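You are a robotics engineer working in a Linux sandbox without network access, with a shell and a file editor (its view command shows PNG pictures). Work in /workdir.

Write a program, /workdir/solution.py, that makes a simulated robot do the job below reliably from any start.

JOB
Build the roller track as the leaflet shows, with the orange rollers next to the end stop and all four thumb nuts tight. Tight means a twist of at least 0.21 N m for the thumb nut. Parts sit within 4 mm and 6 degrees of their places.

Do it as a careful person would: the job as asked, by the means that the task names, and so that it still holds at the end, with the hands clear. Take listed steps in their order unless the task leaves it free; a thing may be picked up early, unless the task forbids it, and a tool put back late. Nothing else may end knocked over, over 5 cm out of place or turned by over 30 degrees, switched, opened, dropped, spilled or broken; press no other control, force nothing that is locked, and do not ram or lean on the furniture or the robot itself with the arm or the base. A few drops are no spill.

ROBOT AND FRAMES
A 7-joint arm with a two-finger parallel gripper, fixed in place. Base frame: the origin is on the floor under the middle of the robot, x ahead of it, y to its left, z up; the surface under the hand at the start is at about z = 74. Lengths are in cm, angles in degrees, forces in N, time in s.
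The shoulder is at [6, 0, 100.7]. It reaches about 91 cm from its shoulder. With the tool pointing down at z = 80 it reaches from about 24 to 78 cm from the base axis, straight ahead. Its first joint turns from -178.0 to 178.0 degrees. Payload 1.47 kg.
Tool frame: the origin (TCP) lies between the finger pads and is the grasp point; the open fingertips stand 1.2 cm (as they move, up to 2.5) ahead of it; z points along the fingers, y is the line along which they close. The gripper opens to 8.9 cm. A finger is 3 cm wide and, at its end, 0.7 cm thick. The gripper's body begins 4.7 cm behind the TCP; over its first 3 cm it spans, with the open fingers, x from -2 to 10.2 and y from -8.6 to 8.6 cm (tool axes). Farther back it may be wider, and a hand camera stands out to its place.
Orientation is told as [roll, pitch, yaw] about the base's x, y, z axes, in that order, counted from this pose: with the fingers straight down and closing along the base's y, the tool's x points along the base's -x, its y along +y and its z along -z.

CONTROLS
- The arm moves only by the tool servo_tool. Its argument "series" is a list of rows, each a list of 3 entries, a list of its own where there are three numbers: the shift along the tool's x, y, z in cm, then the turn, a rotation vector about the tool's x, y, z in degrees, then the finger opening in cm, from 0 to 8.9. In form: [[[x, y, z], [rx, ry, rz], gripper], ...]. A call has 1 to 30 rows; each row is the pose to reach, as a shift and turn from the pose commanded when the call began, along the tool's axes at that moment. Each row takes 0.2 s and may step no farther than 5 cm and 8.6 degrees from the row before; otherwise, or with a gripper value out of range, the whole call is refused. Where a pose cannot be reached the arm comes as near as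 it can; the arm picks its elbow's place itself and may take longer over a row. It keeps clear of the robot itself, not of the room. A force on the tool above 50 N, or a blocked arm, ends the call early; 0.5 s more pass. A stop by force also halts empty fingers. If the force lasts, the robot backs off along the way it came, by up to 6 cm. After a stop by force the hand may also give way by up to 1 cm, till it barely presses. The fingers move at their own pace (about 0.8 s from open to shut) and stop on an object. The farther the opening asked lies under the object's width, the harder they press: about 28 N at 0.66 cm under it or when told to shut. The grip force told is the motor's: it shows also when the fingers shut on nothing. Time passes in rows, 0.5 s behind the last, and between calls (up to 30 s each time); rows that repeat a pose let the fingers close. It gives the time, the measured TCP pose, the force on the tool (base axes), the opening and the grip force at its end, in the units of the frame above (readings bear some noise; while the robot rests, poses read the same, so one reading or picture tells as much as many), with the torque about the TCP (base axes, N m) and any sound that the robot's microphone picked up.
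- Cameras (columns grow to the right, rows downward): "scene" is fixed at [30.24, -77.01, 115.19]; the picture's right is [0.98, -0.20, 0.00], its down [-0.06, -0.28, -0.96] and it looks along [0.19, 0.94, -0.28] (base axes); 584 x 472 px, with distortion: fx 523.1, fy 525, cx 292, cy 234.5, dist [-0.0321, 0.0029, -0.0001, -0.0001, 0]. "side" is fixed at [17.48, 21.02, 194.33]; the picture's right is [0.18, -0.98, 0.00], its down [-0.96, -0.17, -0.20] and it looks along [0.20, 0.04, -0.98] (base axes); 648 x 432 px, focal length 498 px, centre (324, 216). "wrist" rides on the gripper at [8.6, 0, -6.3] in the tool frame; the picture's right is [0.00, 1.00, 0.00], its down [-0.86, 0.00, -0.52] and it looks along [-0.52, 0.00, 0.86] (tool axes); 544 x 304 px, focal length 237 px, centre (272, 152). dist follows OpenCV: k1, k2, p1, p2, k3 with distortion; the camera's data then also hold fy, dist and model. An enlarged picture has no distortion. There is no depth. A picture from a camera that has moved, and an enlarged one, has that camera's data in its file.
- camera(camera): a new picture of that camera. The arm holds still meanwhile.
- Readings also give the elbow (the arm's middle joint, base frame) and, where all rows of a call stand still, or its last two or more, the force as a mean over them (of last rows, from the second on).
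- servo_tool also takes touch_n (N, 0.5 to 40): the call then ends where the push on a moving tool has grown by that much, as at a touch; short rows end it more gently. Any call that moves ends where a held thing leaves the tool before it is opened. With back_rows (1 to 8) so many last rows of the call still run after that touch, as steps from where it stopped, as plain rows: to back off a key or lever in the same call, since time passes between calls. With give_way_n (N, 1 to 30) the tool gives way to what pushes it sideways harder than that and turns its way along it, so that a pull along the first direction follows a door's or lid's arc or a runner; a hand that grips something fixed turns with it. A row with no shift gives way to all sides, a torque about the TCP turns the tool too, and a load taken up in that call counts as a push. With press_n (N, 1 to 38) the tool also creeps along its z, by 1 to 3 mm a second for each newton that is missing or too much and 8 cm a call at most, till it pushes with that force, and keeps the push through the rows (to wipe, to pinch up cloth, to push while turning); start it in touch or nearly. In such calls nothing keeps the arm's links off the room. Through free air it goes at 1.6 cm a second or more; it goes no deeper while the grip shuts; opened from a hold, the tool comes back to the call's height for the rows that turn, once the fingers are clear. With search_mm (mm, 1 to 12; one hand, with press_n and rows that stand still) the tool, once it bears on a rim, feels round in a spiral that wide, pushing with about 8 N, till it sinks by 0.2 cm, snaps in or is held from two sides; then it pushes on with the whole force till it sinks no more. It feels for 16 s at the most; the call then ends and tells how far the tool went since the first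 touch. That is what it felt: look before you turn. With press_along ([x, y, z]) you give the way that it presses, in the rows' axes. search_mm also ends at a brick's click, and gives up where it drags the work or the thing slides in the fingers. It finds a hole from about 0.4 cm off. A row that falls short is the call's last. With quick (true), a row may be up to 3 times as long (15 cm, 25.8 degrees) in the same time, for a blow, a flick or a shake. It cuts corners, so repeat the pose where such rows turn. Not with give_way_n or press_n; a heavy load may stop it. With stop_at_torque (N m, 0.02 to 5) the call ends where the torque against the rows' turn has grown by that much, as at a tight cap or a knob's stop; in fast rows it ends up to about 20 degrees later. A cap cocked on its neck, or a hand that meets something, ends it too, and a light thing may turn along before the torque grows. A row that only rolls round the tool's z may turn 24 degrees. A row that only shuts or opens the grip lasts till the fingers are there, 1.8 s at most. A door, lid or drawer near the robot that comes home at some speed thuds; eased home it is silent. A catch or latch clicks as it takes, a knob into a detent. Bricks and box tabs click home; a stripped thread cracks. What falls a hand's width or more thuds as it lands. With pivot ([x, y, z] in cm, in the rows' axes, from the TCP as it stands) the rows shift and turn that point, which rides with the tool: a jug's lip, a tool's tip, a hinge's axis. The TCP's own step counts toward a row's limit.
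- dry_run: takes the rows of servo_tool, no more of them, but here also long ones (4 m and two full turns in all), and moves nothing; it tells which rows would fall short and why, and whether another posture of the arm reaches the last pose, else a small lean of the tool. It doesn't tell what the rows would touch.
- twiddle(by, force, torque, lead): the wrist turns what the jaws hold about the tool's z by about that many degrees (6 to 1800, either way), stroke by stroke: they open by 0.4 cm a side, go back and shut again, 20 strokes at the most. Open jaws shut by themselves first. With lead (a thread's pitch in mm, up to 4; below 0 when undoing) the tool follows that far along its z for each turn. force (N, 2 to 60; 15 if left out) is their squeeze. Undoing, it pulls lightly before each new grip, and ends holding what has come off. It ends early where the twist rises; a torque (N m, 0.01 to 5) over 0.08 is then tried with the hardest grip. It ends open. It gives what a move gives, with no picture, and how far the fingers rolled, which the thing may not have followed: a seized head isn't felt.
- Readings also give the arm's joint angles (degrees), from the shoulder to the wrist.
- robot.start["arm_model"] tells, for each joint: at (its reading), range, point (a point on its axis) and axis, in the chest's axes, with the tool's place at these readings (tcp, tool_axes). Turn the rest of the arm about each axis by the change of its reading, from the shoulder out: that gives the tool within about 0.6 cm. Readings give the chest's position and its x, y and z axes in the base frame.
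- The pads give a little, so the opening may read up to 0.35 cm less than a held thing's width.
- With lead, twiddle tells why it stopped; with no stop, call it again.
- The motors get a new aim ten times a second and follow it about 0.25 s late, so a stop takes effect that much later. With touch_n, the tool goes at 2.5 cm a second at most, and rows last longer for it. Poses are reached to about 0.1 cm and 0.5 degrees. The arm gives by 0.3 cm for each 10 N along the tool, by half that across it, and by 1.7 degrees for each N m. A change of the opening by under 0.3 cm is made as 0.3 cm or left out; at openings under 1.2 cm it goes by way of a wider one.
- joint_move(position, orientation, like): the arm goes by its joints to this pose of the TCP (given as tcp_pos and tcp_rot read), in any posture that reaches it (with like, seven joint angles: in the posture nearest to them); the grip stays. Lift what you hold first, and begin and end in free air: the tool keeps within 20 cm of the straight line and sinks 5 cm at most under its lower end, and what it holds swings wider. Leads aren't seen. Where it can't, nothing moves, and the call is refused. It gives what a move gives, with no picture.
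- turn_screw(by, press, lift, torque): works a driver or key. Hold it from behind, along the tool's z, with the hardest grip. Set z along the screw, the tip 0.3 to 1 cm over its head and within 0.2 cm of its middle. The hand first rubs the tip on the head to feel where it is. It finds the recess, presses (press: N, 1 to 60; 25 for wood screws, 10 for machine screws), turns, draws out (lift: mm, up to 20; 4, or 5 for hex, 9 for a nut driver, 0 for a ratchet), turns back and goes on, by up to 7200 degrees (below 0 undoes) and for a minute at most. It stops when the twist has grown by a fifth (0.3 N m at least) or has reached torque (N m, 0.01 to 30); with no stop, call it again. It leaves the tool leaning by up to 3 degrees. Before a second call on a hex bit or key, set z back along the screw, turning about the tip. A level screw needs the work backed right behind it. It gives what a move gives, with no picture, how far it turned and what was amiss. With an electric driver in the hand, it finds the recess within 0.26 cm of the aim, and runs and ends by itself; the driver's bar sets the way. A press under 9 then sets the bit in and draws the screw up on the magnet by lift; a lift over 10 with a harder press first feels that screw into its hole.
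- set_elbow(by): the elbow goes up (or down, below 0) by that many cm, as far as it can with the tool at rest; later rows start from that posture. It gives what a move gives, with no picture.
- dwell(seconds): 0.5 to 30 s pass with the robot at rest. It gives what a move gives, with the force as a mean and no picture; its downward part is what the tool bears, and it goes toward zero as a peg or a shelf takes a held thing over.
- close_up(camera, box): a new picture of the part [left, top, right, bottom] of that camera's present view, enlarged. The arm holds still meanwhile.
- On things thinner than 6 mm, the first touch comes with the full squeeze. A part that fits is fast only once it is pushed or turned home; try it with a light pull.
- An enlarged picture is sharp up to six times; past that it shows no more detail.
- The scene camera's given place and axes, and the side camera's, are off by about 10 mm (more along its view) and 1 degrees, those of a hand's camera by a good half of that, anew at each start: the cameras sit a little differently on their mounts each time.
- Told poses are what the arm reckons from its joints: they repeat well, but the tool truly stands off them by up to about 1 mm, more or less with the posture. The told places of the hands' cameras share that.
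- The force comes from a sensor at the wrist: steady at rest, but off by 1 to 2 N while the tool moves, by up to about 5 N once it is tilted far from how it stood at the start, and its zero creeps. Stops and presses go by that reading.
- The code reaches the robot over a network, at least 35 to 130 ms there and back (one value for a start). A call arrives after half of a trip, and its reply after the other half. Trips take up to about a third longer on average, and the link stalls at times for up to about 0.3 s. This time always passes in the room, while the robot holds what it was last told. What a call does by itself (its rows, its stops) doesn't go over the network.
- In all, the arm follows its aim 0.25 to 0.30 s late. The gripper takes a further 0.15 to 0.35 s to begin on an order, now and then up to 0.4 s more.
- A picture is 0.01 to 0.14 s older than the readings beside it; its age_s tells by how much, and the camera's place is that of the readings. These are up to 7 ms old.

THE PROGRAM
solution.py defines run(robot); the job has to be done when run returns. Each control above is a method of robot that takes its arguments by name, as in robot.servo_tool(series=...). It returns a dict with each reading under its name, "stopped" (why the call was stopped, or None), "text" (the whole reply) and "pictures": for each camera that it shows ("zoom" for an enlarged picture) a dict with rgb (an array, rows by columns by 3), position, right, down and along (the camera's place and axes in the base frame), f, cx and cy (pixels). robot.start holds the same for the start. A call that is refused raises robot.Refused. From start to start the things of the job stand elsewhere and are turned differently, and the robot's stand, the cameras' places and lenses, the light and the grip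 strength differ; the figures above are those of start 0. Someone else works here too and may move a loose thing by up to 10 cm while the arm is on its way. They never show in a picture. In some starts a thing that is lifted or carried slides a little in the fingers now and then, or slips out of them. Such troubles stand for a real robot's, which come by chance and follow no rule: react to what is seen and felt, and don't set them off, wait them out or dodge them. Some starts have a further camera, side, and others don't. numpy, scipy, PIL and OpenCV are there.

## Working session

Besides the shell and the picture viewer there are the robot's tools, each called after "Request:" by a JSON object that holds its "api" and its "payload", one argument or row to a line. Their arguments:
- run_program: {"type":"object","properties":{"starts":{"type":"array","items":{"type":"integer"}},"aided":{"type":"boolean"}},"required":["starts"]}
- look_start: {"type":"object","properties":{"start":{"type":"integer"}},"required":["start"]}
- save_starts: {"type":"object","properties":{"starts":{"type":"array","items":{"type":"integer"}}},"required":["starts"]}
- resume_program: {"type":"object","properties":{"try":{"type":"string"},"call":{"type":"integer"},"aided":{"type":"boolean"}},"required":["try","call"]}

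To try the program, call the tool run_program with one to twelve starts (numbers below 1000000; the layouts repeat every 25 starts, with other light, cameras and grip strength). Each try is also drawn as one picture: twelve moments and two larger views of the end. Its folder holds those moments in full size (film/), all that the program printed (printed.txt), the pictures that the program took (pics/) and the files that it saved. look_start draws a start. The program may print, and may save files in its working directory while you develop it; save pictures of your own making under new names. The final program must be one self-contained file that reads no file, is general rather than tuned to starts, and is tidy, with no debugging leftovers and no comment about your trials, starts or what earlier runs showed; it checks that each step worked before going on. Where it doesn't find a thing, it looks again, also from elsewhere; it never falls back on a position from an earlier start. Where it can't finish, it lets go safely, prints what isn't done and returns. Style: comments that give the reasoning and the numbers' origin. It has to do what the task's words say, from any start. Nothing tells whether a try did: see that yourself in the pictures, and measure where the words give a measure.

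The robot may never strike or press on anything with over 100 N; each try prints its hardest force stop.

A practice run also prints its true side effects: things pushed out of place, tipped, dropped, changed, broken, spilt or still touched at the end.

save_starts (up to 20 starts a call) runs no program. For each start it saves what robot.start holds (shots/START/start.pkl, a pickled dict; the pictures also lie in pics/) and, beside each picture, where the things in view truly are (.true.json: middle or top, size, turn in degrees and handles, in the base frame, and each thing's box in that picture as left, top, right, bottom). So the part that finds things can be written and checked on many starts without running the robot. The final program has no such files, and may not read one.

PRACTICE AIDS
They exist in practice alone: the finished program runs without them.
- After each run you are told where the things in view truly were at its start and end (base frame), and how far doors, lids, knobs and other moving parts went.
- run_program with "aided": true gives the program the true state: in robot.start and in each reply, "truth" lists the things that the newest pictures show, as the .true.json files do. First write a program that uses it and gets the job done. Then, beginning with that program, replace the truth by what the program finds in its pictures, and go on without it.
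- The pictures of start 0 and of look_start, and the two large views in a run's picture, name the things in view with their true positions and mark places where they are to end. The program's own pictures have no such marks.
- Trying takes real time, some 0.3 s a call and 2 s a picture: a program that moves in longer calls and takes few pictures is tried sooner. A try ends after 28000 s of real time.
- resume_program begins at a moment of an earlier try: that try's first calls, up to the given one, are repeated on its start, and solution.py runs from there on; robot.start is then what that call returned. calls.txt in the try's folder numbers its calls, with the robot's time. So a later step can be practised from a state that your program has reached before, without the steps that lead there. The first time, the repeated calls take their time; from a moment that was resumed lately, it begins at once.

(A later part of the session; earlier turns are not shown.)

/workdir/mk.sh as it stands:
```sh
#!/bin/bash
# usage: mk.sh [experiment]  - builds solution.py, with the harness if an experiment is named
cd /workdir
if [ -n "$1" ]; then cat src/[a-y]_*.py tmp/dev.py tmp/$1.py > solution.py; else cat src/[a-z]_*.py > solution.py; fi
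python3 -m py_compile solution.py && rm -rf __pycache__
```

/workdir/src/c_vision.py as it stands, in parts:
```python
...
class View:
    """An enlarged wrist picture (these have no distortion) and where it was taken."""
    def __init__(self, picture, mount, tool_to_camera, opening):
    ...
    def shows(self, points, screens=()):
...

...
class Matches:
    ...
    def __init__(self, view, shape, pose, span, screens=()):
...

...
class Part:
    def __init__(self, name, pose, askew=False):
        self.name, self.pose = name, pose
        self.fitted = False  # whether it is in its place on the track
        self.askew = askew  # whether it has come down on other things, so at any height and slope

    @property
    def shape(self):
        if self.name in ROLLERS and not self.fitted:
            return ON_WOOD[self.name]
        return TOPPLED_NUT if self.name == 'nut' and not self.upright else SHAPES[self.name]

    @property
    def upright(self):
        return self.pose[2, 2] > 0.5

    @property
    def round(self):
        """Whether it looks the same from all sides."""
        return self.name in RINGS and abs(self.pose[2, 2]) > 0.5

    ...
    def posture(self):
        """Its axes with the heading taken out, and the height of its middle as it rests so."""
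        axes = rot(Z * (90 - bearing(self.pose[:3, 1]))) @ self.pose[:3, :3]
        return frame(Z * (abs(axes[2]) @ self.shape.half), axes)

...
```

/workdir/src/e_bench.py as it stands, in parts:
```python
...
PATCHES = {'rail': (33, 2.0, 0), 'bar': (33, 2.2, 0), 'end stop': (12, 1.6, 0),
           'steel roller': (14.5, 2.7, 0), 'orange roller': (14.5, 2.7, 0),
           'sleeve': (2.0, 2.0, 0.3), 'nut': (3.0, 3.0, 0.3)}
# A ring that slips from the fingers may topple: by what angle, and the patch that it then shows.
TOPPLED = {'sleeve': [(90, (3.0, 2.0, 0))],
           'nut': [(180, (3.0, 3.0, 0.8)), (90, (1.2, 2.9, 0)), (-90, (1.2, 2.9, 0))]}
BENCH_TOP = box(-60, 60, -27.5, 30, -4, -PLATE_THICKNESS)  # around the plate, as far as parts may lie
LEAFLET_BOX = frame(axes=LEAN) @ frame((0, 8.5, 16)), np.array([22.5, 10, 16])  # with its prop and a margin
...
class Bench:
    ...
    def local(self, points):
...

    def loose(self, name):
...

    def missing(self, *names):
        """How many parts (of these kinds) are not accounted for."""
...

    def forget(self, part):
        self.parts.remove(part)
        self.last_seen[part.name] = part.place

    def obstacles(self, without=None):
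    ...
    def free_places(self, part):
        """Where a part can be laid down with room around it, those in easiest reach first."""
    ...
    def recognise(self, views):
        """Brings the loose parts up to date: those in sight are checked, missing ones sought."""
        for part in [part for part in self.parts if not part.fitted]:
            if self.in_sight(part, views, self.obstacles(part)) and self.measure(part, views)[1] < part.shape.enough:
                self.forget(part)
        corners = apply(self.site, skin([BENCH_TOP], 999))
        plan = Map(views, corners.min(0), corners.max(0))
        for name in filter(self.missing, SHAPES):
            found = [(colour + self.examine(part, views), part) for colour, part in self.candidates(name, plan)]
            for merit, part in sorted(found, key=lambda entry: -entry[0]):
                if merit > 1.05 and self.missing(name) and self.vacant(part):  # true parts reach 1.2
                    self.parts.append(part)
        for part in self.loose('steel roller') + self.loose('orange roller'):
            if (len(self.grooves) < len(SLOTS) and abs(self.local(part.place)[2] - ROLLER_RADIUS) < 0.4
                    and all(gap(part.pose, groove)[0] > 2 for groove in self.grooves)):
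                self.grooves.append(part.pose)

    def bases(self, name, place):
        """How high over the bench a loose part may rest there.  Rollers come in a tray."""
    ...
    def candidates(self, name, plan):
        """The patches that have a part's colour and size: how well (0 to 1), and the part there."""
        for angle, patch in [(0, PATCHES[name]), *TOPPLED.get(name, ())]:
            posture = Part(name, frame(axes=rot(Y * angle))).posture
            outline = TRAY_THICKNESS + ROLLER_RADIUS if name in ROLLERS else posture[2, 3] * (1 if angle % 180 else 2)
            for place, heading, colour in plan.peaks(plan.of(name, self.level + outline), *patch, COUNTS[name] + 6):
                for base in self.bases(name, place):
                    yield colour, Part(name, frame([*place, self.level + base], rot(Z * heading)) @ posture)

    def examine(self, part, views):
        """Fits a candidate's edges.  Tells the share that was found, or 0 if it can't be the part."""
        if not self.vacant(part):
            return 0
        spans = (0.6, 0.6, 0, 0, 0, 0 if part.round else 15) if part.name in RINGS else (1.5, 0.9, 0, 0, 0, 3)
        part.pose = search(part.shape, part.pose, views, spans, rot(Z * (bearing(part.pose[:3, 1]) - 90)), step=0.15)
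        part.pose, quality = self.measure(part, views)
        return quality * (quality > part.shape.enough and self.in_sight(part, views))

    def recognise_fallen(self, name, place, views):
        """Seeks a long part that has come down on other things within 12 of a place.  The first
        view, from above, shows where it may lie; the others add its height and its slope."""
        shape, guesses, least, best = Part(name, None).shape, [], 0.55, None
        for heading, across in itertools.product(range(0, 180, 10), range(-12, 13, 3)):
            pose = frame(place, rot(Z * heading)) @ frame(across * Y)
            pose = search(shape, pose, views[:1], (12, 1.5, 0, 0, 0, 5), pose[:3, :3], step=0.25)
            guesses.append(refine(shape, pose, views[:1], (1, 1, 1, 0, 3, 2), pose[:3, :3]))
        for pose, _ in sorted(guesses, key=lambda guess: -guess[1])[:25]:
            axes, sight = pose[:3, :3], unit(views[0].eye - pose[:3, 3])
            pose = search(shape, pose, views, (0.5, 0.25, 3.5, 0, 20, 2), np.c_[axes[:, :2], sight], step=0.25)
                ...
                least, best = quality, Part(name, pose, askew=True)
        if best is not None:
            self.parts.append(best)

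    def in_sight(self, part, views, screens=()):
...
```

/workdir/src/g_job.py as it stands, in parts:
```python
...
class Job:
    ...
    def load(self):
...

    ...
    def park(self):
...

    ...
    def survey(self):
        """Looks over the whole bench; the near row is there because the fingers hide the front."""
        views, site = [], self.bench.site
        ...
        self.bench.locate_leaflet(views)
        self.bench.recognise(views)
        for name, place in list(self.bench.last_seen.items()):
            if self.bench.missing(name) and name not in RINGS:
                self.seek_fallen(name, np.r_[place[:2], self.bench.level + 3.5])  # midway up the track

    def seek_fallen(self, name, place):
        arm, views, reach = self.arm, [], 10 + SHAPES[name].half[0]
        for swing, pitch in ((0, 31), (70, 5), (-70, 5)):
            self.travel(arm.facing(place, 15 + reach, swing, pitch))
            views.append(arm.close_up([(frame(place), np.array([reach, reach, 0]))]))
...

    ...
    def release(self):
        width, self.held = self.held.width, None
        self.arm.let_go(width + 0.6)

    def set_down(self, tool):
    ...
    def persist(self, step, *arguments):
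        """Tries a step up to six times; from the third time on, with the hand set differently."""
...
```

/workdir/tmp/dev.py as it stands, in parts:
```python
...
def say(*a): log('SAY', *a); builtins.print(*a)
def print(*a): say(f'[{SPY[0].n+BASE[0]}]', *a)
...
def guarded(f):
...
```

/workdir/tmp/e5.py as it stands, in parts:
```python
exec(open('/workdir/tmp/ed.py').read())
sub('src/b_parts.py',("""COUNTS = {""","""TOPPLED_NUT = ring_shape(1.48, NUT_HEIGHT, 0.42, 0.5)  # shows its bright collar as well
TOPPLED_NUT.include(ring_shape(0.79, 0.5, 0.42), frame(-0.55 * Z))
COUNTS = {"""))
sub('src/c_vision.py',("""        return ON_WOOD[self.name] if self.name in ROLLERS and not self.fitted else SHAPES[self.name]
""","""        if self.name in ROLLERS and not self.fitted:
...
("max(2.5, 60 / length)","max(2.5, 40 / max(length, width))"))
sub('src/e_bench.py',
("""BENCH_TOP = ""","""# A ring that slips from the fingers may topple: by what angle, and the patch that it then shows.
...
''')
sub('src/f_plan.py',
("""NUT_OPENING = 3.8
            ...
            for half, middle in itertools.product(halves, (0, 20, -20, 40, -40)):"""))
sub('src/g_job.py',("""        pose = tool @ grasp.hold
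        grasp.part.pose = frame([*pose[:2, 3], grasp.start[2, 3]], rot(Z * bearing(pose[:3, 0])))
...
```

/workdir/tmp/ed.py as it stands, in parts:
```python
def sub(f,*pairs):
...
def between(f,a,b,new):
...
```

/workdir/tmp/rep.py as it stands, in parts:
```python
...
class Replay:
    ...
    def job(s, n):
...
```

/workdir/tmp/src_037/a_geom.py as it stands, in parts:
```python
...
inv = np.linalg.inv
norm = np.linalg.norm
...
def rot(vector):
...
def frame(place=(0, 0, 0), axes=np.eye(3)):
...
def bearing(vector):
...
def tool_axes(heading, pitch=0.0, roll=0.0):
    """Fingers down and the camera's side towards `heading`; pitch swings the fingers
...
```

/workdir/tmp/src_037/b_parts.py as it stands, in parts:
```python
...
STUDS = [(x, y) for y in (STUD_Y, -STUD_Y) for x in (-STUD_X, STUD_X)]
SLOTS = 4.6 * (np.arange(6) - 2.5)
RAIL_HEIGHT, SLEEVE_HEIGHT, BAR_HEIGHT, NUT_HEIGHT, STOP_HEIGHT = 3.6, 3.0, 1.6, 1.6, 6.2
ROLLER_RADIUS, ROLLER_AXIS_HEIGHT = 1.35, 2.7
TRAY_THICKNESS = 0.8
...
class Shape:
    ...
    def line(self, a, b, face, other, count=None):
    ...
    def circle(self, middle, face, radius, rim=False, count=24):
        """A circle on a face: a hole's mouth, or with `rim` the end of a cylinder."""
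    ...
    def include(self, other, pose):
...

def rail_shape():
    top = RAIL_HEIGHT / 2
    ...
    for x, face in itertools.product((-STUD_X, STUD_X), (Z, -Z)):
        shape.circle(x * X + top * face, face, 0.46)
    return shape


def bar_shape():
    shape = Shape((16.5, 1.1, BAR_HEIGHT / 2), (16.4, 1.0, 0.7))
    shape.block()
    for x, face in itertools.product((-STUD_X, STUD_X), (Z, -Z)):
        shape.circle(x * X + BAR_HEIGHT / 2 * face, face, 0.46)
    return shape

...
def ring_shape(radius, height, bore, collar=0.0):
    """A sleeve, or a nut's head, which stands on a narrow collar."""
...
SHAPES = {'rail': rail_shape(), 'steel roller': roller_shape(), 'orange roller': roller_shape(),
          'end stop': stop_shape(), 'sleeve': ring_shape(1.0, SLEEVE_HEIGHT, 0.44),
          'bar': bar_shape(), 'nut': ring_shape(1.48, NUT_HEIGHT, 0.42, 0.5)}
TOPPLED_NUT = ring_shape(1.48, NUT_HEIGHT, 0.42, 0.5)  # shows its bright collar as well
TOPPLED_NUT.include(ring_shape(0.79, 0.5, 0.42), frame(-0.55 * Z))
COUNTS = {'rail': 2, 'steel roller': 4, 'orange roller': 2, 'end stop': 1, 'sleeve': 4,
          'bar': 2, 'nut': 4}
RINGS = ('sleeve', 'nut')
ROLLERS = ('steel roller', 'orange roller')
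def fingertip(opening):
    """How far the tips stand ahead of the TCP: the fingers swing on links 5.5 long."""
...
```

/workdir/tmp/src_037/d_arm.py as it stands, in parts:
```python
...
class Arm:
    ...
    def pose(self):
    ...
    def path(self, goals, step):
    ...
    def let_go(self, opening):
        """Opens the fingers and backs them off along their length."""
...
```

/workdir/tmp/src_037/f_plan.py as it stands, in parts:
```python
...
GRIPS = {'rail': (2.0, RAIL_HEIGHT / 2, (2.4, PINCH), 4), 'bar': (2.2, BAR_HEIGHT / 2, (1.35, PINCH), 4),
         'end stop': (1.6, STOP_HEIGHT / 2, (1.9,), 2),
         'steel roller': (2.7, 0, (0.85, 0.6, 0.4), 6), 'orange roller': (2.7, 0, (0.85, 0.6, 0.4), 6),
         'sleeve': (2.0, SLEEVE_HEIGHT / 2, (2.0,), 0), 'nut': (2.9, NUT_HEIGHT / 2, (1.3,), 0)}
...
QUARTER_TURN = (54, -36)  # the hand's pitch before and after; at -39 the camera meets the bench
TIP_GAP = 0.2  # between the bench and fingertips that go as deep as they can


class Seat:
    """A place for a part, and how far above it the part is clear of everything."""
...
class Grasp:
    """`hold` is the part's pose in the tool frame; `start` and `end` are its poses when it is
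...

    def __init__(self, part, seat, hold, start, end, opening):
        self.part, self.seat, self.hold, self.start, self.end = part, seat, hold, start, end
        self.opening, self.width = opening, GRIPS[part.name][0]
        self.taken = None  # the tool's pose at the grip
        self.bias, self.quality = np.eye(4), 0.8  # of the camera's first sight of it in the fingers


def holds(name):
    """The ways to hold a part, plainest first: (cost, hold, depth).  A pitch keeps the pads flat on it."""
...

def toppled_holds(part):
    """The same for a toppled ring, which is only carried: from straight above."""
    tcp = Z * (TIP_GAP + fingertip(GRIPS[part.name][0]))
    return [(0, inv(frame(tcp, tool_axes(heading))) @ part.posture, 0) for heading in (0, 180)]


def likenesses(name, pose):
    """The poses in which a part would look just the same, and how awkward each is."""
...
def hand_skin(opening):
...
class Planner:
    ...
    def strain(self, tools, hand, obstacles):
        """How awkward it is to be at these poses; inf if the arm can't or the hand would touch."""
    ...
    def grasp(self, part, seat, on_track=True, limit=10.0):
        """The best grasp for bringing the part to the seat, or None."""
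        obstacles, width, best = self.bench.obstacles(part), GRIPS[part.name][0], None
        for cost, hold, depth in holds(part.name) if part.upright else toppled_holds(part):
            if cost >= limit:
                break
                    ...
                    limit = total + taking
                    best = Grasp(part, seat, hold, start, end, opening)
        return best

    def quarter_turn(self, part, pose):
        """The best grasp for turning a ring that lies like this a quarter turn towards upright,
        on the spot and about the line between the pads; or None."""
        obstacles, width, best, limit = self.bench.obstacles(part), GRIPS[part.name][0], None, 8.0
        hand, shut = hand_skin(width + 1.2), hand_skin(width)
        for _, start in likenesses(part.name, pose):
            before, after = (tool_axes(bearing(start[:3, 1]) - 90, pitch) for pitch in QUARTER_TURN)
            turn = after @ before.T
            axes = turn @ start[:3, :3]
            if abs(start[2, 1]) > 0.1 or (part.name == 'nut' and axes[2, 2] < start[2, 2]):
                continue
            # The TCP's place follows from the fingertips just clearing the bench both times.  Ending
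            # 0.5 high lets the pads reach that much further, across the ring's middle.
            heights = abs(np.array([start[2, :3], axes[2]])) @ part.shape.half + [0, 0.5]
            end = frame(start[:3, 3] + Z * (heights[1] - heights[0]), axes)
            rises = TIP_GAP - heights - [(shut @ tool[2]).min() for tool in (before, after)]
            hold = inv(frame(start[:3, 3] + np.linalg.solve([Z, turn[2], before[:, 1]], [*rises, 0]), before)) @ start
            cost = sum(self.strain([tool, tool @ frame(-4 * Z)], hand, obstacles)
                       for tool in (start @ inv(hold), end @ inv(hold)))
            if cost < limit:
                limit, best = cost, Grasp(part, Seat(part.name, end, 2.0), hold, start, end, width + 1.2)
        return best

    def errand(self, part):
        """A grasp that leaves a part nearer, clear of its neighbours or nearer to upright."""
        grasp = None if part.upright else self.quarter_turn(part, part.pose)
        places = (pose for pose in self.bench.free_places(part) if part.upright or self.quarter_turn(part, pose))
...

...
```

View /workdir/tmp/g.png

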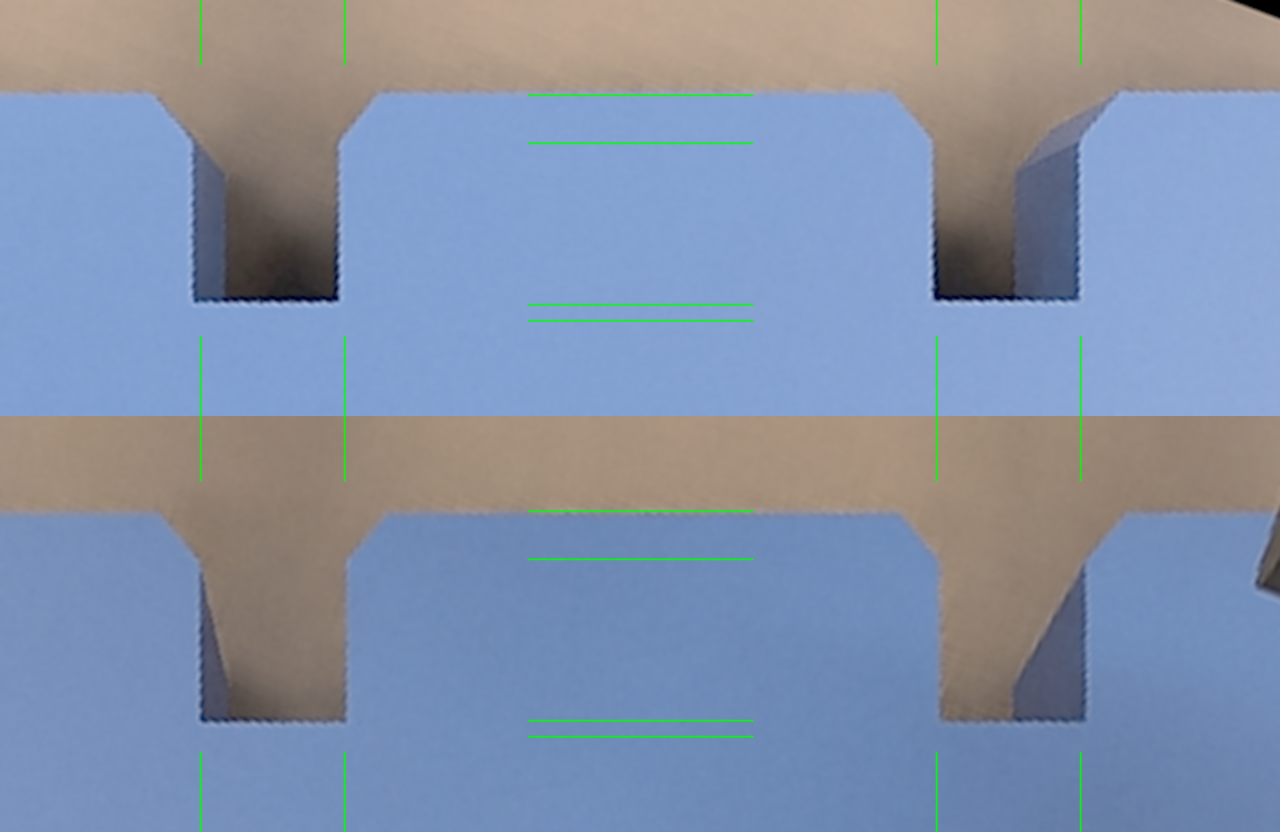

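```bash
cd /workdir; rm -rf tmp/src_041; cp -r src tmp/src_041; cat > tmp/e6.py <<'E'
exec(open('/workdir/tmp/ed.py').read())
sub('src/b_parts.py',
("SLOTS = 4.6 * (np.arange(6) - 2.5)\n", "SLOTS, SLOT_WIDTH, SLOT_DEPTH = 4.6 * (np.arange(6) - 2.5), 0.9, 1.3\n"),
("def rail_shape():", "def rail_shape(toppled=False):"),
("""        shape.circle(x * X + top * face, face, 0.46)
    return shape


def bar_shape""", """        shape.circle(x * X + top * face, face, 0.46)
    for x, side in itertools.product(SLOTS, (Y, -Y)) if toppled else ():  # it shows the slots' outline
        outline = side + np.array([(x + i * SLOT_WIDTH / 2, 0, top - depth)
                                   for i, depth in ((-1, 0.3), (-1, SLOT_DEPTH), (1, SLOT_DEPTH), (1, 0.3))])
        for a, b in zip(outline, outline[1:]):
            shape.line(a, b, side, side)
    return shape


def bar_shape"""),
("""TOPPLED_NUT = ring_shape(1.48, NUT_HEIGHT, 0.42, 0.5)  # shows its bright collar as well
TOPPLED_NUT.include(ring_shape(0.79, 0.5, 0.42), frame(-0.55 * Z))
""", """TOPPLED_SHAPES = {**SHAPES, 'rail': rail_shape(toppled=True), 'nut': ring_shape(1.48, NUT_HEIGHT, 0.42, 0.5)}
TOPPLED_SHAPES['nut'].include(ring_shape(0.79, 0.5, 0.42), frame(-0.55 * Z))  # it shows its bright collar
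"""))
sub('src/c_vision.py',
("return TOPPLED_NUT if self.name == 'nut' and not self.upright else SHAPES[self.name]", "return (SHAPES if self.upright else TOPPLED_SHAPES)[self.name]"),
('''    @property
    def posture(self):''', '''    @property
    def heading(self):
        """Told by the axis that stays level as it topples: y for a ring, else x."""
        return bearing(self.pose[:3, 1]) - 90 if self.name in RINGS else bearing(self.pose[:3, 0])

    @property
    def posture(self):'''),
("rot(Z * (90 - bearing(self.pose[:3, 1]))) @ self.pose[:3, :3]", "rot(-Z * self.heading) @ self.pose[:3, :3]"))
sub('src/e_bench.py',
("""# A ring that slips from the fingers may topple: by what angle, and the patch that it then shows.
TOPPLED = {'sleeve': [(90, (3.0, 2.0, 0))],
           'nut': [(180, (3.0, 3.0, 0.8)), (90, (1.2, 2.9, 0)), (-90, (1.2, 2.9, 0))]}
""", """# A part that slips from the fingers may topple: by what turn, and the patch that it then shows.
TOPPLED = {'rail': [(90 * X, (33, 3.4, 0)), (-90 * X, (33, 3.4, 0))], 'sleeve': [(90 * Y, (3.0, 2.0, 0))],
           'nut': [(180 * Y, (3.0, 3.0, 0.8)), (90 * Y, (1.2, 2.9, 0)), (-90 * Y, (1.2, 2.9, 0))]}
"""),
("""        for angle, patch in [(0, PATCHES[name]), *TOPPLED.get(name, ())]:
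            posture = Part(name, frame(axes=rot(Y * angle))).posture
            outline = TRAY_THICKNESS + ROLLER_RADIUS if name in ROLLERS else posture[2, 3] * (1 if angle % 180 else 2)
""", """        for turn, patch in [(0 * Y, PATCHES[name]), *TOPPLED.get(name, ())]:
            posture = Part(name, frame(axes=rot(turn))).posture
            # The outline lies on top, but on a cylinder that lies on its side it runs at mid-height.
            outline = TRAY_THICKNESS + ROLLER_RADIUS if name in ROLLERS else posture[2, 3] * (1 if turn[1] % 180 else 2)
"""),
("rot(Z * (bearing(part.pose[:3, 1]) - 90)), step=0.15)", "rot(Z * part.heading), step=0.15)"),
("Part(name, None).shape", "Part(name, np.eye(4)).shape"),
("""        self.last_seen[part.name] = part.place
""", """        self.last_seen.setdefault(part.name, part.place)
"""),
("""                self.grooves.append(part.pose)
""", """                self.grooves.append(part.pose)
        self.last_seen = {name: place for name, place in self.last_seen.items() if self.missing(name)}
"""),
("""        if best is not None:
            self.parts.append(best)
""", """        if best is not None and not self.lies_level(best):  # level, it is told better by its colour
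            self.parts.append(best)

    def lies_level(self, part):
        height = part.place[2] - self.level - part.shape.half[2]
        return abs(part.pose[2, 0]) < 0.03 and min(abs(height - base) for base in self.bases(part.name, part.place[:2])) < 0.4
"""))
sub('src/f_plan.py',
("""TIP_GAP = 0.2  # between the bench and fingertips that go as deep as they can
""", """TIP_GAP = 0.2  # between the bench and fingertips that go as deep as they can
TOOTH = SLOTS[1] - SLOTS[0] - SLOT_WIDTH
"""),
("""    def __init__(self, part, seat, hold, start, end, opening):
        self.part, self.seat, self.hold, self.start, self.end = part, seat, hold, start, end
        self.opening, self.width = opening, GRIPS[part.name][0]
""", """    def __init__(self, part, seat, hold, start, end, width, opening):
        self.part, self.seat, self.hold, self.start, self.end = part, seat, hold, start, end
        self.width, self.opening = width, opening
"""),
('''def toppled_holds(part):
    """The same for a toppled ring, which is only carried: from straight above."""
    tcp = Z * (TIP_GAP + fingertip(GRIPS[part.name][0]))
''', '''def toppled_holds(part, width):
    """The same for a toppled part, which is only carried: from straight above."""
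    tcp = Z * (TIP_GAP + fingertip(width))
'''),
("""        obstacles, width, best = self.bench.obstacles(part), GRIPS[part.name][0], None
        for cost, hold, depth in holds(part.name) if part.upright else toppled_holds(part):
""", """        obstacles, best = self.bench.obstacles(part), None
        width = RAIL_HEIGHT if part.name == 'rail' and not part.upright else GRIPS[part.name][0]
        for cost, hold, depth in holds(part.name) if part.upright else toppled_holds(part, width):
"""),
("best = Grasp(part, seat, hold, start, end, opening)", "best = Grasp(part, seat, hold, start, end, width, opening)"))
between('src/f_plan.py', "    def quarter_turn", "    def errand", '''    def quarter_turn(self, part, pose):
        """The best grasp for turning a part that lies like this a quarter turn towards upright,
        on the spot and about the line between the pads; or None.  For a rail that line runs
        lengthwise: the fingertips, 0.7 thick, go into the slots on both sides of its middle tooth."""
        axis, width, play, reach = (0, TOOTH, SLOT_WIDTH - 0.7, 2.4) if part.name == 'rail' else (1, GRIPS[part.name][0], 1.2, TIP_GAP)
        obstacles, best, limit = self.bench.obstacles(part), None, 8.0
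        hand, shut = hand_skin(width + play), hand_skin(width)
        for _, start in likenesses(part.name, pose):
            before, after = (tool_axes(bearing(start[:3, axis]) - 90, pitch) for pitch in QUARTER_TURN)
            turn = after @ before.T
            axes = turn @ start[:3, :3]
            if abs(start[2, axis]) > 0.1 or (part.name != 'sleeve' and axes[2, 2] < start[2, 2]):
                continue
            # The TCP's place follows from the fingertips just clearing the bench at first, and the
            # bench or the slots' floor at last.  Ending 0.5 high lets the pads reach across a ring's middle.
            heights = abs(np.array([start[2, :3], axes[2]])) @ part.shape.half + [0, 0.5]
            end = frame(start[:3, 3] + Z * (heights[1] - heights[0]), axes)
            rises = np.array([TIP_GAP, reach]) - heights - [(shut @ tool[2]).min() for tool in (before, after)]
            hold = inv(frame(start[:3, 3] + np.linalg.solve([Z, turn[2], before[:, 1]], [*rises, 0]), before)) @ start
            cost = sum(self.strain([tool, tool @ frame(-4 * Z)], hand, obstacles)
                       for tool in (start @ inv(hold), end @ inv(hold)))
            if cost < limit:
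                limit, best = cost, Grasp(part, Seat(part.name, end, 2.0), hold, start, end, width, width + play)
        return best

''')
sub('src/g_job.py',
("""        self.bench.recognise(views)
        for name, place in list(self.bench.last_seen.items()):
            if self.bench.missing(name) and name not in RINGS:
                self.seek_fallen(name, np.r_[place[:2], self.bench.level + 3.5])  # midway up the track
""", """        for name, place in self.bench.last_seen.items():
            if self.bench.missing(name) and name not in RINGS:
                self.seek_fallen(name, np.r_[place[:2], self.bench.level + 3.5])  # midway up the track
        self.bench.recognise(views)
"""),
("""        arm, views, reach = self.arm, [], 10 + SHAPES[name].half[0]
""", """        arm, views, reach = self.arm, [], 10 + SHAPES[name].half[0]
        arm.opening = 8.9  # wide open, the fingers leave the picture's middle free
"""),
("""        width, self.held = self.held.width, None
        self.arm.let_go(width + 0.6)
""", """        grasp, self.held = self.held, None
        self.arm.let_go(min(grasp.width + 0.6, grasp.opening))
"""))
E
python3 tmp/e6.py; cat tmp/lib.py | head -20; cat > tmp/t52.py <<'E'
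exec(open('/workdir/tmp/rep.py').read())
import time
r=Replay('040_start80'); job=r.job(139); b=job.bench
def V(f):
    d=pickle.load(open(f,'rb')); out=[]
    for e in (d if isinstance(d,list) else [d]): v=View.__new__(View); v.__dict__.update(e); out.append(v)
    return out
print(b.missing(), b.missing('rail'))
look=V('runs/041_start80/look.pkl')
b.recognise(look); p=b.loose('rail')[0]; print(p.pose, b.local(p.place), b.missing())
t=time.time(); g=job.planner.quarter_turn(p,p.pose); print(g)
print(len(b.free_places(p)), time.time()-t)
g=job.planner.errand(p); print(g and (b.local(g.end[:3,3]), g.end, g.width), time.time()-t)
E
python3 tmp/t52.py
```

```text
import pickle,sys,time,glob,json,os
sys.path.insert(0,'/workdir/tmp'); from show import grid
for f in sorted(glob.glob('/workdir/src/[a-y]_*.py')): exec(open(f).read())
np.set_printoptions(suppress=True,precision=2,linewidth=170)
def unpack(d):
    v=View.__new__(View); v.__dict__.update(d); v.rgb=v.rgb.astype(np.float32); return v
NAMES={'slotted side rail':'rail','guide bar':'bar','steel roller':'steel roller','brake roller':'orange roller','spacer sleeve':'sleeve','end stop':'end stop','thumb nut':'nut'}
class Fake:
    def __init__(s,i): s.start=pickle.load(open(f'/workdir/shots/{i}/start.pkl','rb'))
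def survey(i):
    f=sorted(glob.glob(f'/workdir/runs/*_start{i}/survey.pkl'))[-1]
    s=pickle.load(open(f,'rb')); s['views']=[unpack(d) for d in s['views']]; return s
1 1
[[-1.   -0.    0.05 63.43]
 [ 0.05 -0.    1.   17.89]
 [ 0.    1.    0.   75.01]
 [ 0.    0.    0.    1.  ]] [-26.94  -0.09   0.2 ] 0
None
2 0.5884182453155518
(array([-42. , -23. ,   0.2]), array([[ 0.  ,  0.  , -1.  , 40.51],
       [-1.  ,  0.  , -0.  , 32.95],
       [ 0.  ,  1.  ,  0.  , 75.01],
       [ 0.  ,  0.  ,  0.  ,  1.  ]]), 3.6) 1.2020463943481445
```

```bash
cd /workdir; cat > tmp/x5.py <<'E'
def run(robot):
    job = load(robot, '/workdir/runs/040_start80/state_139.pkl')
    arm, bench = job.arm, job.bench
    def go():
        job.survey()
        job.persist(job.complete, bench.seats[1]); say('IN')
    guarded(go); job.park()
E
./mk.sh x5
```

```text
(no output)
```

Request:
{"api": "resume_program", "payload": {
  "try": "040_start80",
  "call": 139,
  "aided": true
}}

```text
start 80: the program ran to its end; ended at 541 s after 146 calls; force stops 0; side effects: none; picture: runs/042_start80/film.png
truly, at the start (base frame, cm): slotted side rail middle [63.1, 14.7, 75.8], turned 178.0 degrees; guide bar middle [62.5, 40.1, 74.8], turned 172.0 degrees; slotted side rail middle [55.8, 20.2, 75.8], turned 1.0 degrees; guide bar middle [72.6, 29.0, 74.8], turned 0.0 degrees; steel roller middle [51.3, -37.6, 76.2], turned 0.0 degrees; steel roller middle [62.0, -39.0, 76.2], turned 0.0 degrees; steel roller middle [67.4, -39.7, 76.2], turned 0.0 degrees; steel roller middle [78.1, -41.2, 76.2], turned 0.0 degrees; brake roller middle [56.7, -38.3, 76.2], turned 0.0 degrees; brake roller middle [72.7, -40.5, 76.2], turned 0.0 degrees; spacer sleeve middle [51.4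, 32.5, 75.5], turned 109.0 degrees; spacer sleeve middle [48.9, 8.5, 75.5], turned -21.0 degrees; spacer sleeve middle [42.7, -38.5, 75.5], turned 176.0 degrees; spacer sleeve middle [40.6, -19.0, 75.5], turned 94.0 degrees; end stop middle [45.5, -23.5, 77.1], turned 0.0 degrees; thumb nut middle [42.2, 9.6, 74.8], turned -162.0 degrees
truly, at the end (base frame, cm): slotted side rail middle [55.0, -9.0, 76.6], turned 90.0 degrees; guide bar middle [62.5, 40.1, 74.8], turned 172.0 degrees; slotted side rail middle [72.0, -9.0, 76.6], turned -90.0 degrees; guide bar middle [72.6, 29.0, 74.8], turned 0.0 degrees; steel roller middle [51.3, -37.6, 76.2], turned 0.0 degrees; steel roller middle [62.0, -39.0, 76.2], turned 0.0 degrees; steel roller middle [67.4, -39.7, 76.2], turned 0.0 degrees; steel roller middle [78.1, -41.2, 76.2], turned 0.0 degrees; brake roller middle [56.7, -38.3, 76.2], turned 0.0 degrees; brake roller middle [72.7, -40.5, 76.2], turned 0.0 degrees; spacer sleeve middle [51.4, 32.5, 75.5], turned 109.0 degrees; spacer sleeve middle [48.9, 8.5, 75.5], turned -21.0 degrees; spacer sleeve middle [42.7, -38.5, 75.5], turned 176.0 degrees; spacer sleeve middle [40.6, -19.0, 75.5], turned 94.0 degrees; end stop middle [45.5, -23.5, 77.1], turned 0.0 degrees; thumb nut middle [42.2, 9.6, 74.8], turned -162.0 degrees
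[186] Trouble: stopped in row 8: the held thing left the tool; the commanded pose is now the measured one
FALLEN none cpu173
solution.py:1760: RuntimeWarning: invalid value encountered in arcsin
  log(f"PLAN {part.name} at {s.bench.local(part.place)} p{np.degrees(np.arcsin(t[2,0])):.0f} tip{apply(t,[0,0,2.5])} r{np.degrees(np.arcsin(g.start[2,1])):.0f}/{np.degrees(np.arcsin(g.end[2,1])):.0f} sw{a.swing(g.start@t):.0f}/{a.swing(g.end@t):.0f} o{g.opening} cpu{CPU[0]:.1f}")
IN
```

```bash
cd /workdir; grep -n "ERRAND\|PLAN\|SAY\|INSPECT\|MEASURE" runs/042_start80/log.txt | cut -c1-220; sed -n '/#17[6-9] /,/#190 /p' runs/042_start80/log.txt | cut -c1-200
```

```text
18:PLAN rail at [-26.92  -0.11   0.2 ] p0 tip[ 0.   -0.87 -0.  ] r90/90 sw-20/46 o4.8 cpu0.0
19:ERRAND rail (np.float64(0.0), np.float64(0.0), array([-26.92,  -0.11,   0.2 ]), array([-42. , -23. ,   0.2])) cpu0.6
21:MEASURE rail loose [-0.01  0.    0.02] [ 0.   -0.02 -0.  ] q1.00 TRUE[-0.    0.04 -0.01] yaw177.0 tilt90
25:INSPECT rail [-0.    0.02 -0.06] [-0.01  0.04  0.34] q0.97 TRUE[-0.01 -0.03 -0.04] yaw177.0 tilt90
27:SAY [186] Trouble: stopped in row 8: the held thing left the tool; the commanded pose is now the measured one
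42:SAY FALLEN none cpu173
48:PLAN rail at [-23.77  -0.22   0.2 ] p-0 tip[ 0.   -0.87 -0.  ] r90/nan sw-23/46 o4.8 cpu0.0
49:ERRAND rail (np.float64(0.0), np.float64(0.0), array([-23.77,  -0.22,   0.2 ]), array([-42. , -23. ,   0.2])) cpu0.7
51:MEASURE rail loose [-0.01  0.    0.  ] [ 0.   -0.03 -0.  ] q1.00 TRUE[ 0.01 -0.01 -0.01] yaw171.0 tilt90
55:INSPECT rail [ 0.    0.06 -0.06] [-0.01 -0.07 -0.01] q1.00 TRUE[ 0.02 -0.05  0.  ] yaw171.0 tilt90
62:ERRAND rail (np.float64(0.0), np.float64(1.0), array([-42.07, -22.96,   0.2 ]), array([-42.07, -22.96,   1.5 ])) cpu1.0
65:MEASURE rail loose [0.01 0.   0.04] [-0.    0.01 -0.  ] q0.91 TRUE[-0.05 -0.01 -0.01] yaw-90.0 tilt90
69:INSPECT rail [-0.05 -0.04 -0.12] [-0.11 -0.26  0.01] q0.91 TRUE[ 0.14 -0.07 -0.03] yaw-90.0 tilt90
77:PLAN rail at [-42.02 -22.97   1.  ] p-0 tip[ 0.   0.  -0.6] r0/0 sw47/-80 o3.2 cpu0.0
79:MEASURE rail loose [ 0.04 -0.04  0.  ] [ 0.    0.   -0.05] q0.96 TRUE[-0.04  0.03 -0.01] yaw-89.0 tilt0
83:INSPECT rail [ 0.12 -0.05  0.13] [ 0.13 -0.13 -0.05] q1.00 TRUE[-0.03  0.05  0.03] yaw-89.0 tilt0
87:INSPECT rail [0. 0. 0.] [ 0.05 -0.05  0.02] q0.95 TRUE[ 0.01 -0.08  0.13] yaw90.0 tilt0
91:INSPECT rail [ 0.01 -0.    0.01] [ 0.11 -0.19 -0.04] q0.95 TRUE[ 0.01 -0.05  0.08] yaw90.0 tilt0
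94:INSPECT rail [ 0.   -0.    0.01] [-0.05 -0.8   0.04] q1.00 TRUE[-0.06 -0.06  0.09] yaw90.0 tilt0
98:MEASURE rail fitted [ 0.   -0.08  0.02] [ 0.    0.   -0.05] q0.96 1 TRUE[-0.01  0.05 -0.01] yaw90.0 tilt0
99:SAY IN
```

View /workdir/runs/042_start80/film.png

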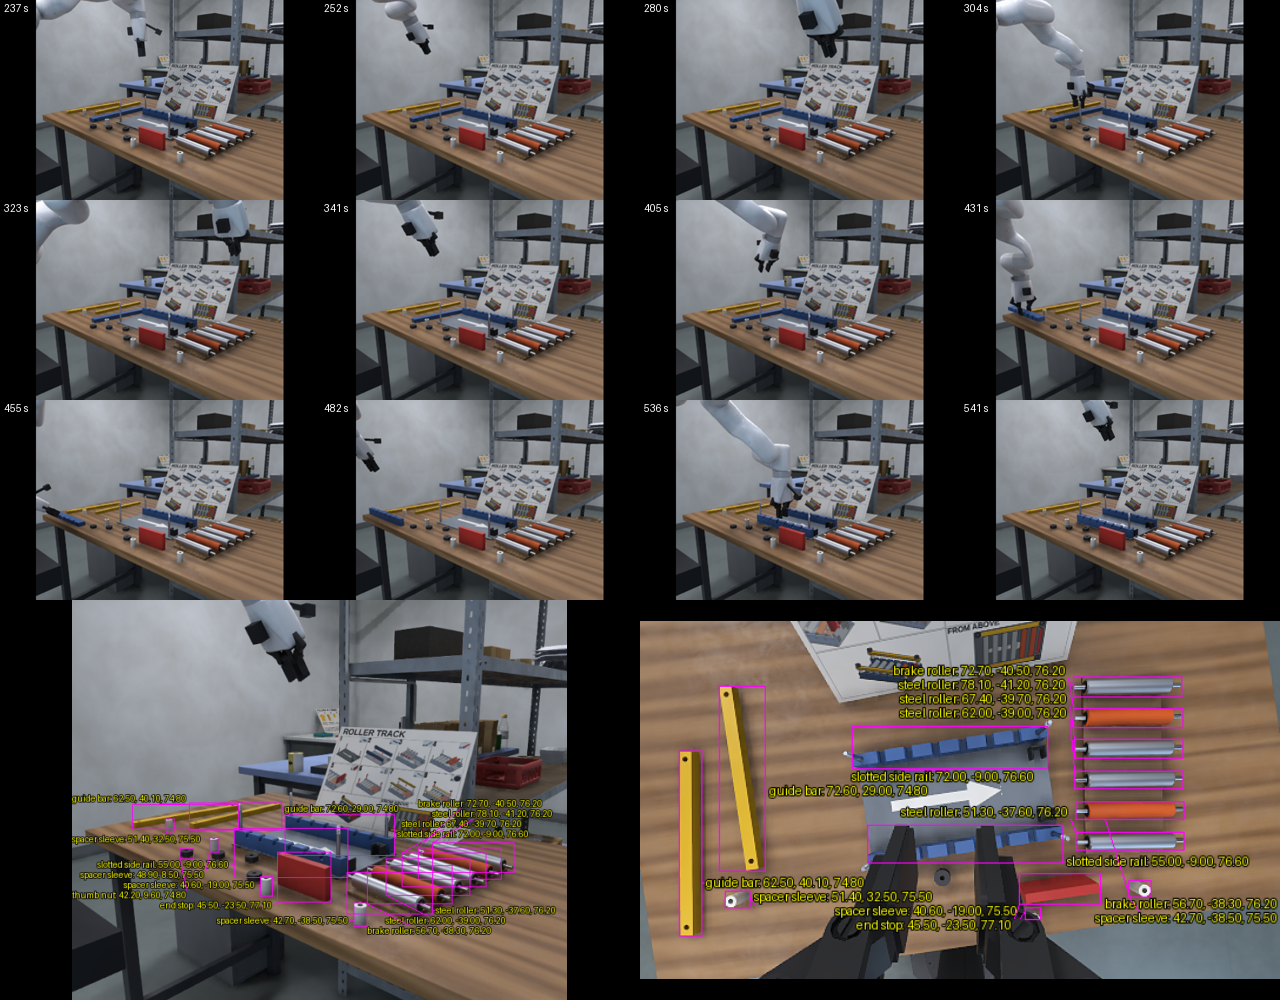

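```bash
cd /workdir; sed -n '20,28p;50,78p' runs/042_start80/log.txt | cut -c1-190
```

```text
  #180 t304 servo 27  p[-26.9   -0.12   5.76] F[-0.4, -0.3, -0.3] M[0.05, -0.06, 0.01] w4.8 g0.1 J[26, 36, -10, 94, 8, 50, 16] 
MEASURE rail loose [-0.01  0.    0.02] [ 0.   -0.02 -0.  ] q1.00 TRUE[-0.    0.04 -0.01] yaw177.0 tilt90
  #182 t306 servo 4  p[-26.9   -0.08   5.32] F[-0.1, -0.3, -0.4] M[0.04, -0.03, 0.0] w4.8 g0.1 J[26, 37, -10, 94, 8, 50, 15] 
  #183 t309 servo 12 {'touch_n': 5} p[-26.97  -0.1    1.88] F[-0.1, -0.9, 0.3] M[0.13, -0.02, 0.01] w4.8 g0.1 J[27, 40, -12, 95, 10, 45, 14] 
  #184 t310 servo 4  p[-26.96  -0.09   1.89] F[-0.2, -1.3, 0.2] M[0.15, -0.05, 0.01] w3.6 g28.6 J[27, 40, -12, 95, 10, 45, 14] 
INSPECT rail [-0.    0.02 -0.06] [-0.01  0.04  0.34] q0.97 TRUE[-0.01 -0.03 -0.04] yaw177.0 tilt90
  #186 t313 servo 29  p[-28.02  -1.85  13.32] F[-0.2, -0.4, -0.5] M[0.05, -0.02, 0.01] w0.0 g20.0 J[28, 28, -11, 95, 6, 58, 11] stopped in row 8: the held thing left the tool
SAY [186] Trouble: stopped in row 8: the held thing left the tool; the commanded pose is now the measured one
  #187 t314 servo 4  p[-28.06  -1.87  13.3 ] F[-0.1, -0.5, -0.4] M[0.06, -0.02, 0.01] w0.6 g0.0 J[28, 28, -11, 95, 6, 58, 11] 
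  #232 t417 servo 27  p[-23.82  -0.24   5.86] F[-0.3, -0.9, -0.2] M[0.13, -0.05, 0.0] w4.84 g0.0 J[24, 34, -11, 97, 8, 49, 18] 
MEASURE rail loose [-0.01  0.    0.  ] [ 0.   -0.03 -0.  ] q1.00 TRUE[ 0.01 -0.01 -0.01] yaw171.0 tilt90
  #234 t419 servo 4  p[-23.72  -0.21   5.33] F[0.1, -0.6, -0.1] M[0.08, 0.01, 0.01] w4.84 g0.0 J[24, 35, -11, 97, 8, 49, 18] 
  #235 t422 servo 12 {'touch_n': 5} p[-23.8   -0.23   1.85] F[0.1, -0.6, 0.1] M[0.09, 0.01, 0.0] w4.84 g0.1 J[23, 39, -10, 98, 9, 45, 18] 
  #236 t424 servo 4  p[-23.78  -0.22   1.86] F[-0.3, -0.9, -0.2] M[0.11, -0.03, 0.0] w3.6 g27.5 J[23, 38, -10, 98, 9, 44, 18] 
INSPECT rail [ 0.    0.06 -0.06] [-0.01 -0.07 -0.01] q1.00 TRUE[ 0.02 -0.05  0.  ] yaw171.0 tilt90
  #238 t431 servo 30  p[-41.96 -23.     4.27] F[0.1, -0.6, -2.1] M[0.08, 0.01, 0.01] w3.6 g27.8 J[34, 18, 10, 127, -6, 36, -42] 
  #239 t434 servo 15 {'touch_n': 4} p[-42.06 -22.99   1.85] F[-0.2, -0.7, -1.7] M[0.1, -0.04, 0.01] w3.6 g28.0 J[36, 21, 7, 127, -5, 32, -43] stopped in row 15: the force on the tool changed
  #240 t436 servo 4  p[-42.07 -22.98   1.86] F[0.0, -0.9, 0.0] M[0.13, -0.01, 0.01] w4.24 g0.0 J[36, 21, 7, 127, -5, 32, -43] 
  #241 t438 servo 7  p[-42.04 -22.97   5.84] F[-0.5, -0.7, 0.1] M[0.1, -0.07, 0.0] w4.24 g0.0 J[36, 16, 8, 126, -4, 38, -44] 
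  #242 t444 servo 27  p[-41.93 -26.96  25.52] F[0.2, -0.9, 0.2] M[0.1, 0.02, 0.07] w3.24 g0.2 J[19, -21, 35, 137, -18, 43, 65] 
RECOGNISE 19 cpu4.7
ERRAND rail (np.float64(0.0), np.float64(1.0), array([-42.07, -22.96,   0.2 ]), array([-42.07, -22.96,   1.5 ])) cpu1.0
  #247 t451 set_e 0 {'by': 30} p[-41.93 -26.97  25.51] F[0.2, -0.6, 0.2] M[0.07, 0.03, 0.06] w3.24 g0.0 J[40, -18, 16, 136, -28, 46, 73] out of reach, approached as far as the arm can: row 1
  #248 t455 servo 15  p[-42.06 -29.21   4.49] F[0.2, -1.0, 0.1] M[0.07, 0.01, 0.13] w3.84 g0.0 J[31, 16, 37, 145, -99, 57, 151] 
MEASURE rail loose [0.01 0.   0.04] [-0.    0.01 -0.  ] q0.91 TRUE[-0.05 -0.01 -0.01] yaw-90.0 tilt90
  #250 t457 servo 4  p[-41.98 -28.8    4.18] F[0.2, -1.1, 0.2] M[0.08, 0.02, 0.15] w3.84 g0.1 J[31, 17, 37, 145, -100, 57, 152] 
  #251 t460 servo 12 {'touch_n': 5} p[-42.07 -25.94   2.17] F[-0.2, -0.6, 0.7] M[0.06, -0.05, 0.11] w3.84 g0.2 J[31, 22, 32, 141, -106, 57, 153] 
  #252 t462 servo 4  p[-42.08 -25.96   2.17] F[0.7, -1.3, 1.5] M[0.09, -0.08, 0.07] w3.68 g27.3 J[31, 22, 32, 141, -106, 57, 153] 
INSPECT rail [-0.05 -0.04 -0.12] [-0.11 -0.26  0.01] q0.91 TRUE[ 0.14 -0.07 -0.03] yaw-90.0 tilt90
  #254 t463 set_e 0 {'by': 30} p[-42.09 -25.96   2.16] F[0.4, -0.2, 1.7] M[0.24, -0.12, 0.14] w3.68 g27.7 J[55, 20, 8, 141, -103, 49, 155] out of reach, approached as far as the arm can: row
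  #255 t470 servo 29  p[-42.08 -21.05   6.91] F[-0.1, -0.9, -1.6] M[0.09, -0.08, -0.08] w3.68 g28.0 J[35, 39, -3, 89, 20, 85, 25] 
  #256 t474 servo 15 {'touch_n': 4} p[-42.08 -21.     4.15] F[0.1, -1.4, 0.3] M[0.2, -0.03, -0.14] w3.68 g27.3 J[35, 41, -2, 89, 20, 82, 24] stopped in row 15: the force on the tool changed 
  #257 t475 servo 4  p[-42.08 -21.     4.15] F[-0.1, -1.0, 0.4] M[0.11, -0.03, -0.1] w3.92 g0.1 J[35, 41, -2, 89, 20, 82, 24] 
  #258 t477 servo 7  p[-42.05 -18.66   7.37] F[-0.2, -0.9, 0.0] M[0.08, -0.02, -0.08] w3.92 g0.0 J[34, 42, -2, 82, 19, 88, 25] 
  #259 t482 servo 20  p[-42.01 -27.    26.49] F[0.3, -0.6, 0.2] M[0.08, 0.03, 0.06] w3.24 g0.0 J[46, -18, 10, 135, -30, 48, 73] 
RECOGNISE 19 cpu6.2
PLAN rail at [-42.02 -22.97   1.  ] p-0 tip[ 0.   0.  -0.6] r0/0 sw47/-80 o3.2 cpu0.0
  #264 t494 servo 27  p[-41.98 -22.9    6.94] F[-0.2, -1.2, 0.2] M[0.18, -0.03, 0.0] w3.24 g0.1 J[61, 15, -17, 126, 7, 40, -52] 
```

```bash
cd /workdir; ls -d runs/03[378]_*; cat > tmp/t53.py <<'E'
exec(open('/workdir/tmp/rep.py').read())
import time
runs={}
for d in sorted(glob.glob('/workdir/runs/03[378]_start*')): runs[int(d.split('start')[1])%25]=os.path.basename(d)
for L,run in sorted(runs.items()):
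    r=Replay(run); out=[]
    for k in (0,1):
        for roll in (90,-90):
            job=r.job(r.states[k][1]); b=job.bench
            p=min(b.loose('rail'),key=lambda p:norm(p.place-job.arm.shoulder))
            p.pose=frame(np.r_[p.place[:2],b.level+1],p.pose[:3,:3]@rot(X*roll))
            t=time.time(); g=job.planner.errand(p)
            out.append('NONE' if g is None else 'turn' if g.end[2,2]>.5 else f'{b.local(g.end[:3,3])[:2].round()}')
            out[-1]+=f'/{len(b.free_places(p))}'
    print(L,out,flush=True)
E
python3 tmp/t53.py
```

```text
runs/033_start27
runs/033_start28
runs/033_start29
runs/033_start30
runs/033_start31
runs/033_start33
runs/033_start34
runs/033_start36
runs/037_start27
runs/037_start28
runs/037_start31
runs/037_start36
runs/037_start50
runs/037_start51
runs/037_start57
runs/037_start60
runs/038_start52
runs/038_start53
runs/038_start54
runs/038_start55
runs/038_start56
runs/038_start58
runs/038_start59
runs/038_start61
runs/038_start75
runs/038_start76
0 ['NONE/0', 'NONE/0', 'NONE/2', 'NONE/2']
1 ['NONE/8', 'NONE/8', 'NONE/16', 'NONE/16']
2 ['NONE/0', 'NONE/0', 'NONE/0', 'NONE/0']
3 ['NONE/0', 'NONE/0', 'NONE/0', 'NONE/0']
4 ['NONE/0', 'NONE/0', 'NONE/0', 'NONE/0']
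5 ['NONE/0', 'NONE/0', 'turn/2', 'turn/2']
6 ['NONE/0', 'NONE/0', 'NONE/6', 'NONE/6']
7 ['NONE/0', 'NONE/0', 'NONE/0', 'NONE/0']
8 ['NONE/0', 'NONE/0', 'NONE/0', 'NONE/0']
9 ['NONE/0', 'NONE/0', 'NONE/0', 'NONE/0']
10 ['NONE/0', 'NONE/0', 'NONE/0', 'NONE/0']
11 ['NONE/0', 'NONE/0', 'turn/0', 'turn/0']
```

```bash
cd /workdir; cat > tmp/t54.py <<'E'
exec(open('/workdir/tmp/rep.py').read())
import time
runs={}
for d in sorted(glob.glob('/workdir/runs/03[378]_start*')): runs[int(d.split('start')[1])%25]=os.path.basename(d)
for L,run in sorted(runs.items()):
    r=Replay(run); out=[]
    for k in (0,1):
        job=r.job(r.states[k][1]); b=job.bench
        p=min(b.loose('rail'),key=lambda p:norm(p.place-job.arm.shoulder))
        p.pose=frame(np.r_[p.place[:2],b.level+1],p.pose[:3,:3]@rot(X*90))
        for QUARTER_TURN in ((46,-44),(54,-36),(62,-28)):
            s=''
            for turn in (0,180):
                for y in (-5,-3,-1,1,3):
                    s+='#' if job.planner.quarter_turn(p,b.plate@frame((-4.5,y,0),rot(Z*turn))@p.posture) else '.'
                s+=' '
            out.append(s)
    print(f'{L:2}',np.round(b.plate[:2,3]),'|'.join(out),flush=True)
E
python3 tmp/t54.py
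```

```text
 0 [51. 31.] ..... ..... |..... ..... |..... ..... |..... ..... |..... ..... |..... ..... 
 1 [69. -4.] ..... ..... |..... ..... |..... ..... |..... ..... |..... ..... |..... ..... 
 2 [69. -9.] ..... ..... |..... ..... |..... ..... |..... ..... |..... ..... |..... ..... 
 3 [74.  6.] ..... ..... |..... ..... |..... ..... |..... ..... |..... ..... |..... ..... 
 4 [ 68. -14.] ..... ..... |..... ..... |..... ..... |..... ..... |..... ..... |..... ..... 
 5 [64. -9.] ..... ..... |..... ..... |..... ..... |..... ..... |..... ..... |..... ..... 
 6 [68.  1.] ..... ..... |..... ..... |..... ..... |..... ..... |..... ..... |..... ..... 
 7 [51. 31.] ..... ..... |..... ..... |..... ..... |..... ..... |..... ..... |..... ..... 
 8 [64.  1.] ..... ..... |..... ..... |..... ..... |..... ..... |..... ..... |..... ..... 
 9 [63. -9.] ..... ..... |..... ..... |..... ..... |..... ..... |..... ..... |..... ..... 
10 [59.  6.] ..... ..... |..... ..... |..... ..... |..... ..... |..... ..... |..... ..... 
11 [ 58. -14.] ..... ..... |..... ..... |..... ..... |..... ..... |..... ..... |..... ..... 
```

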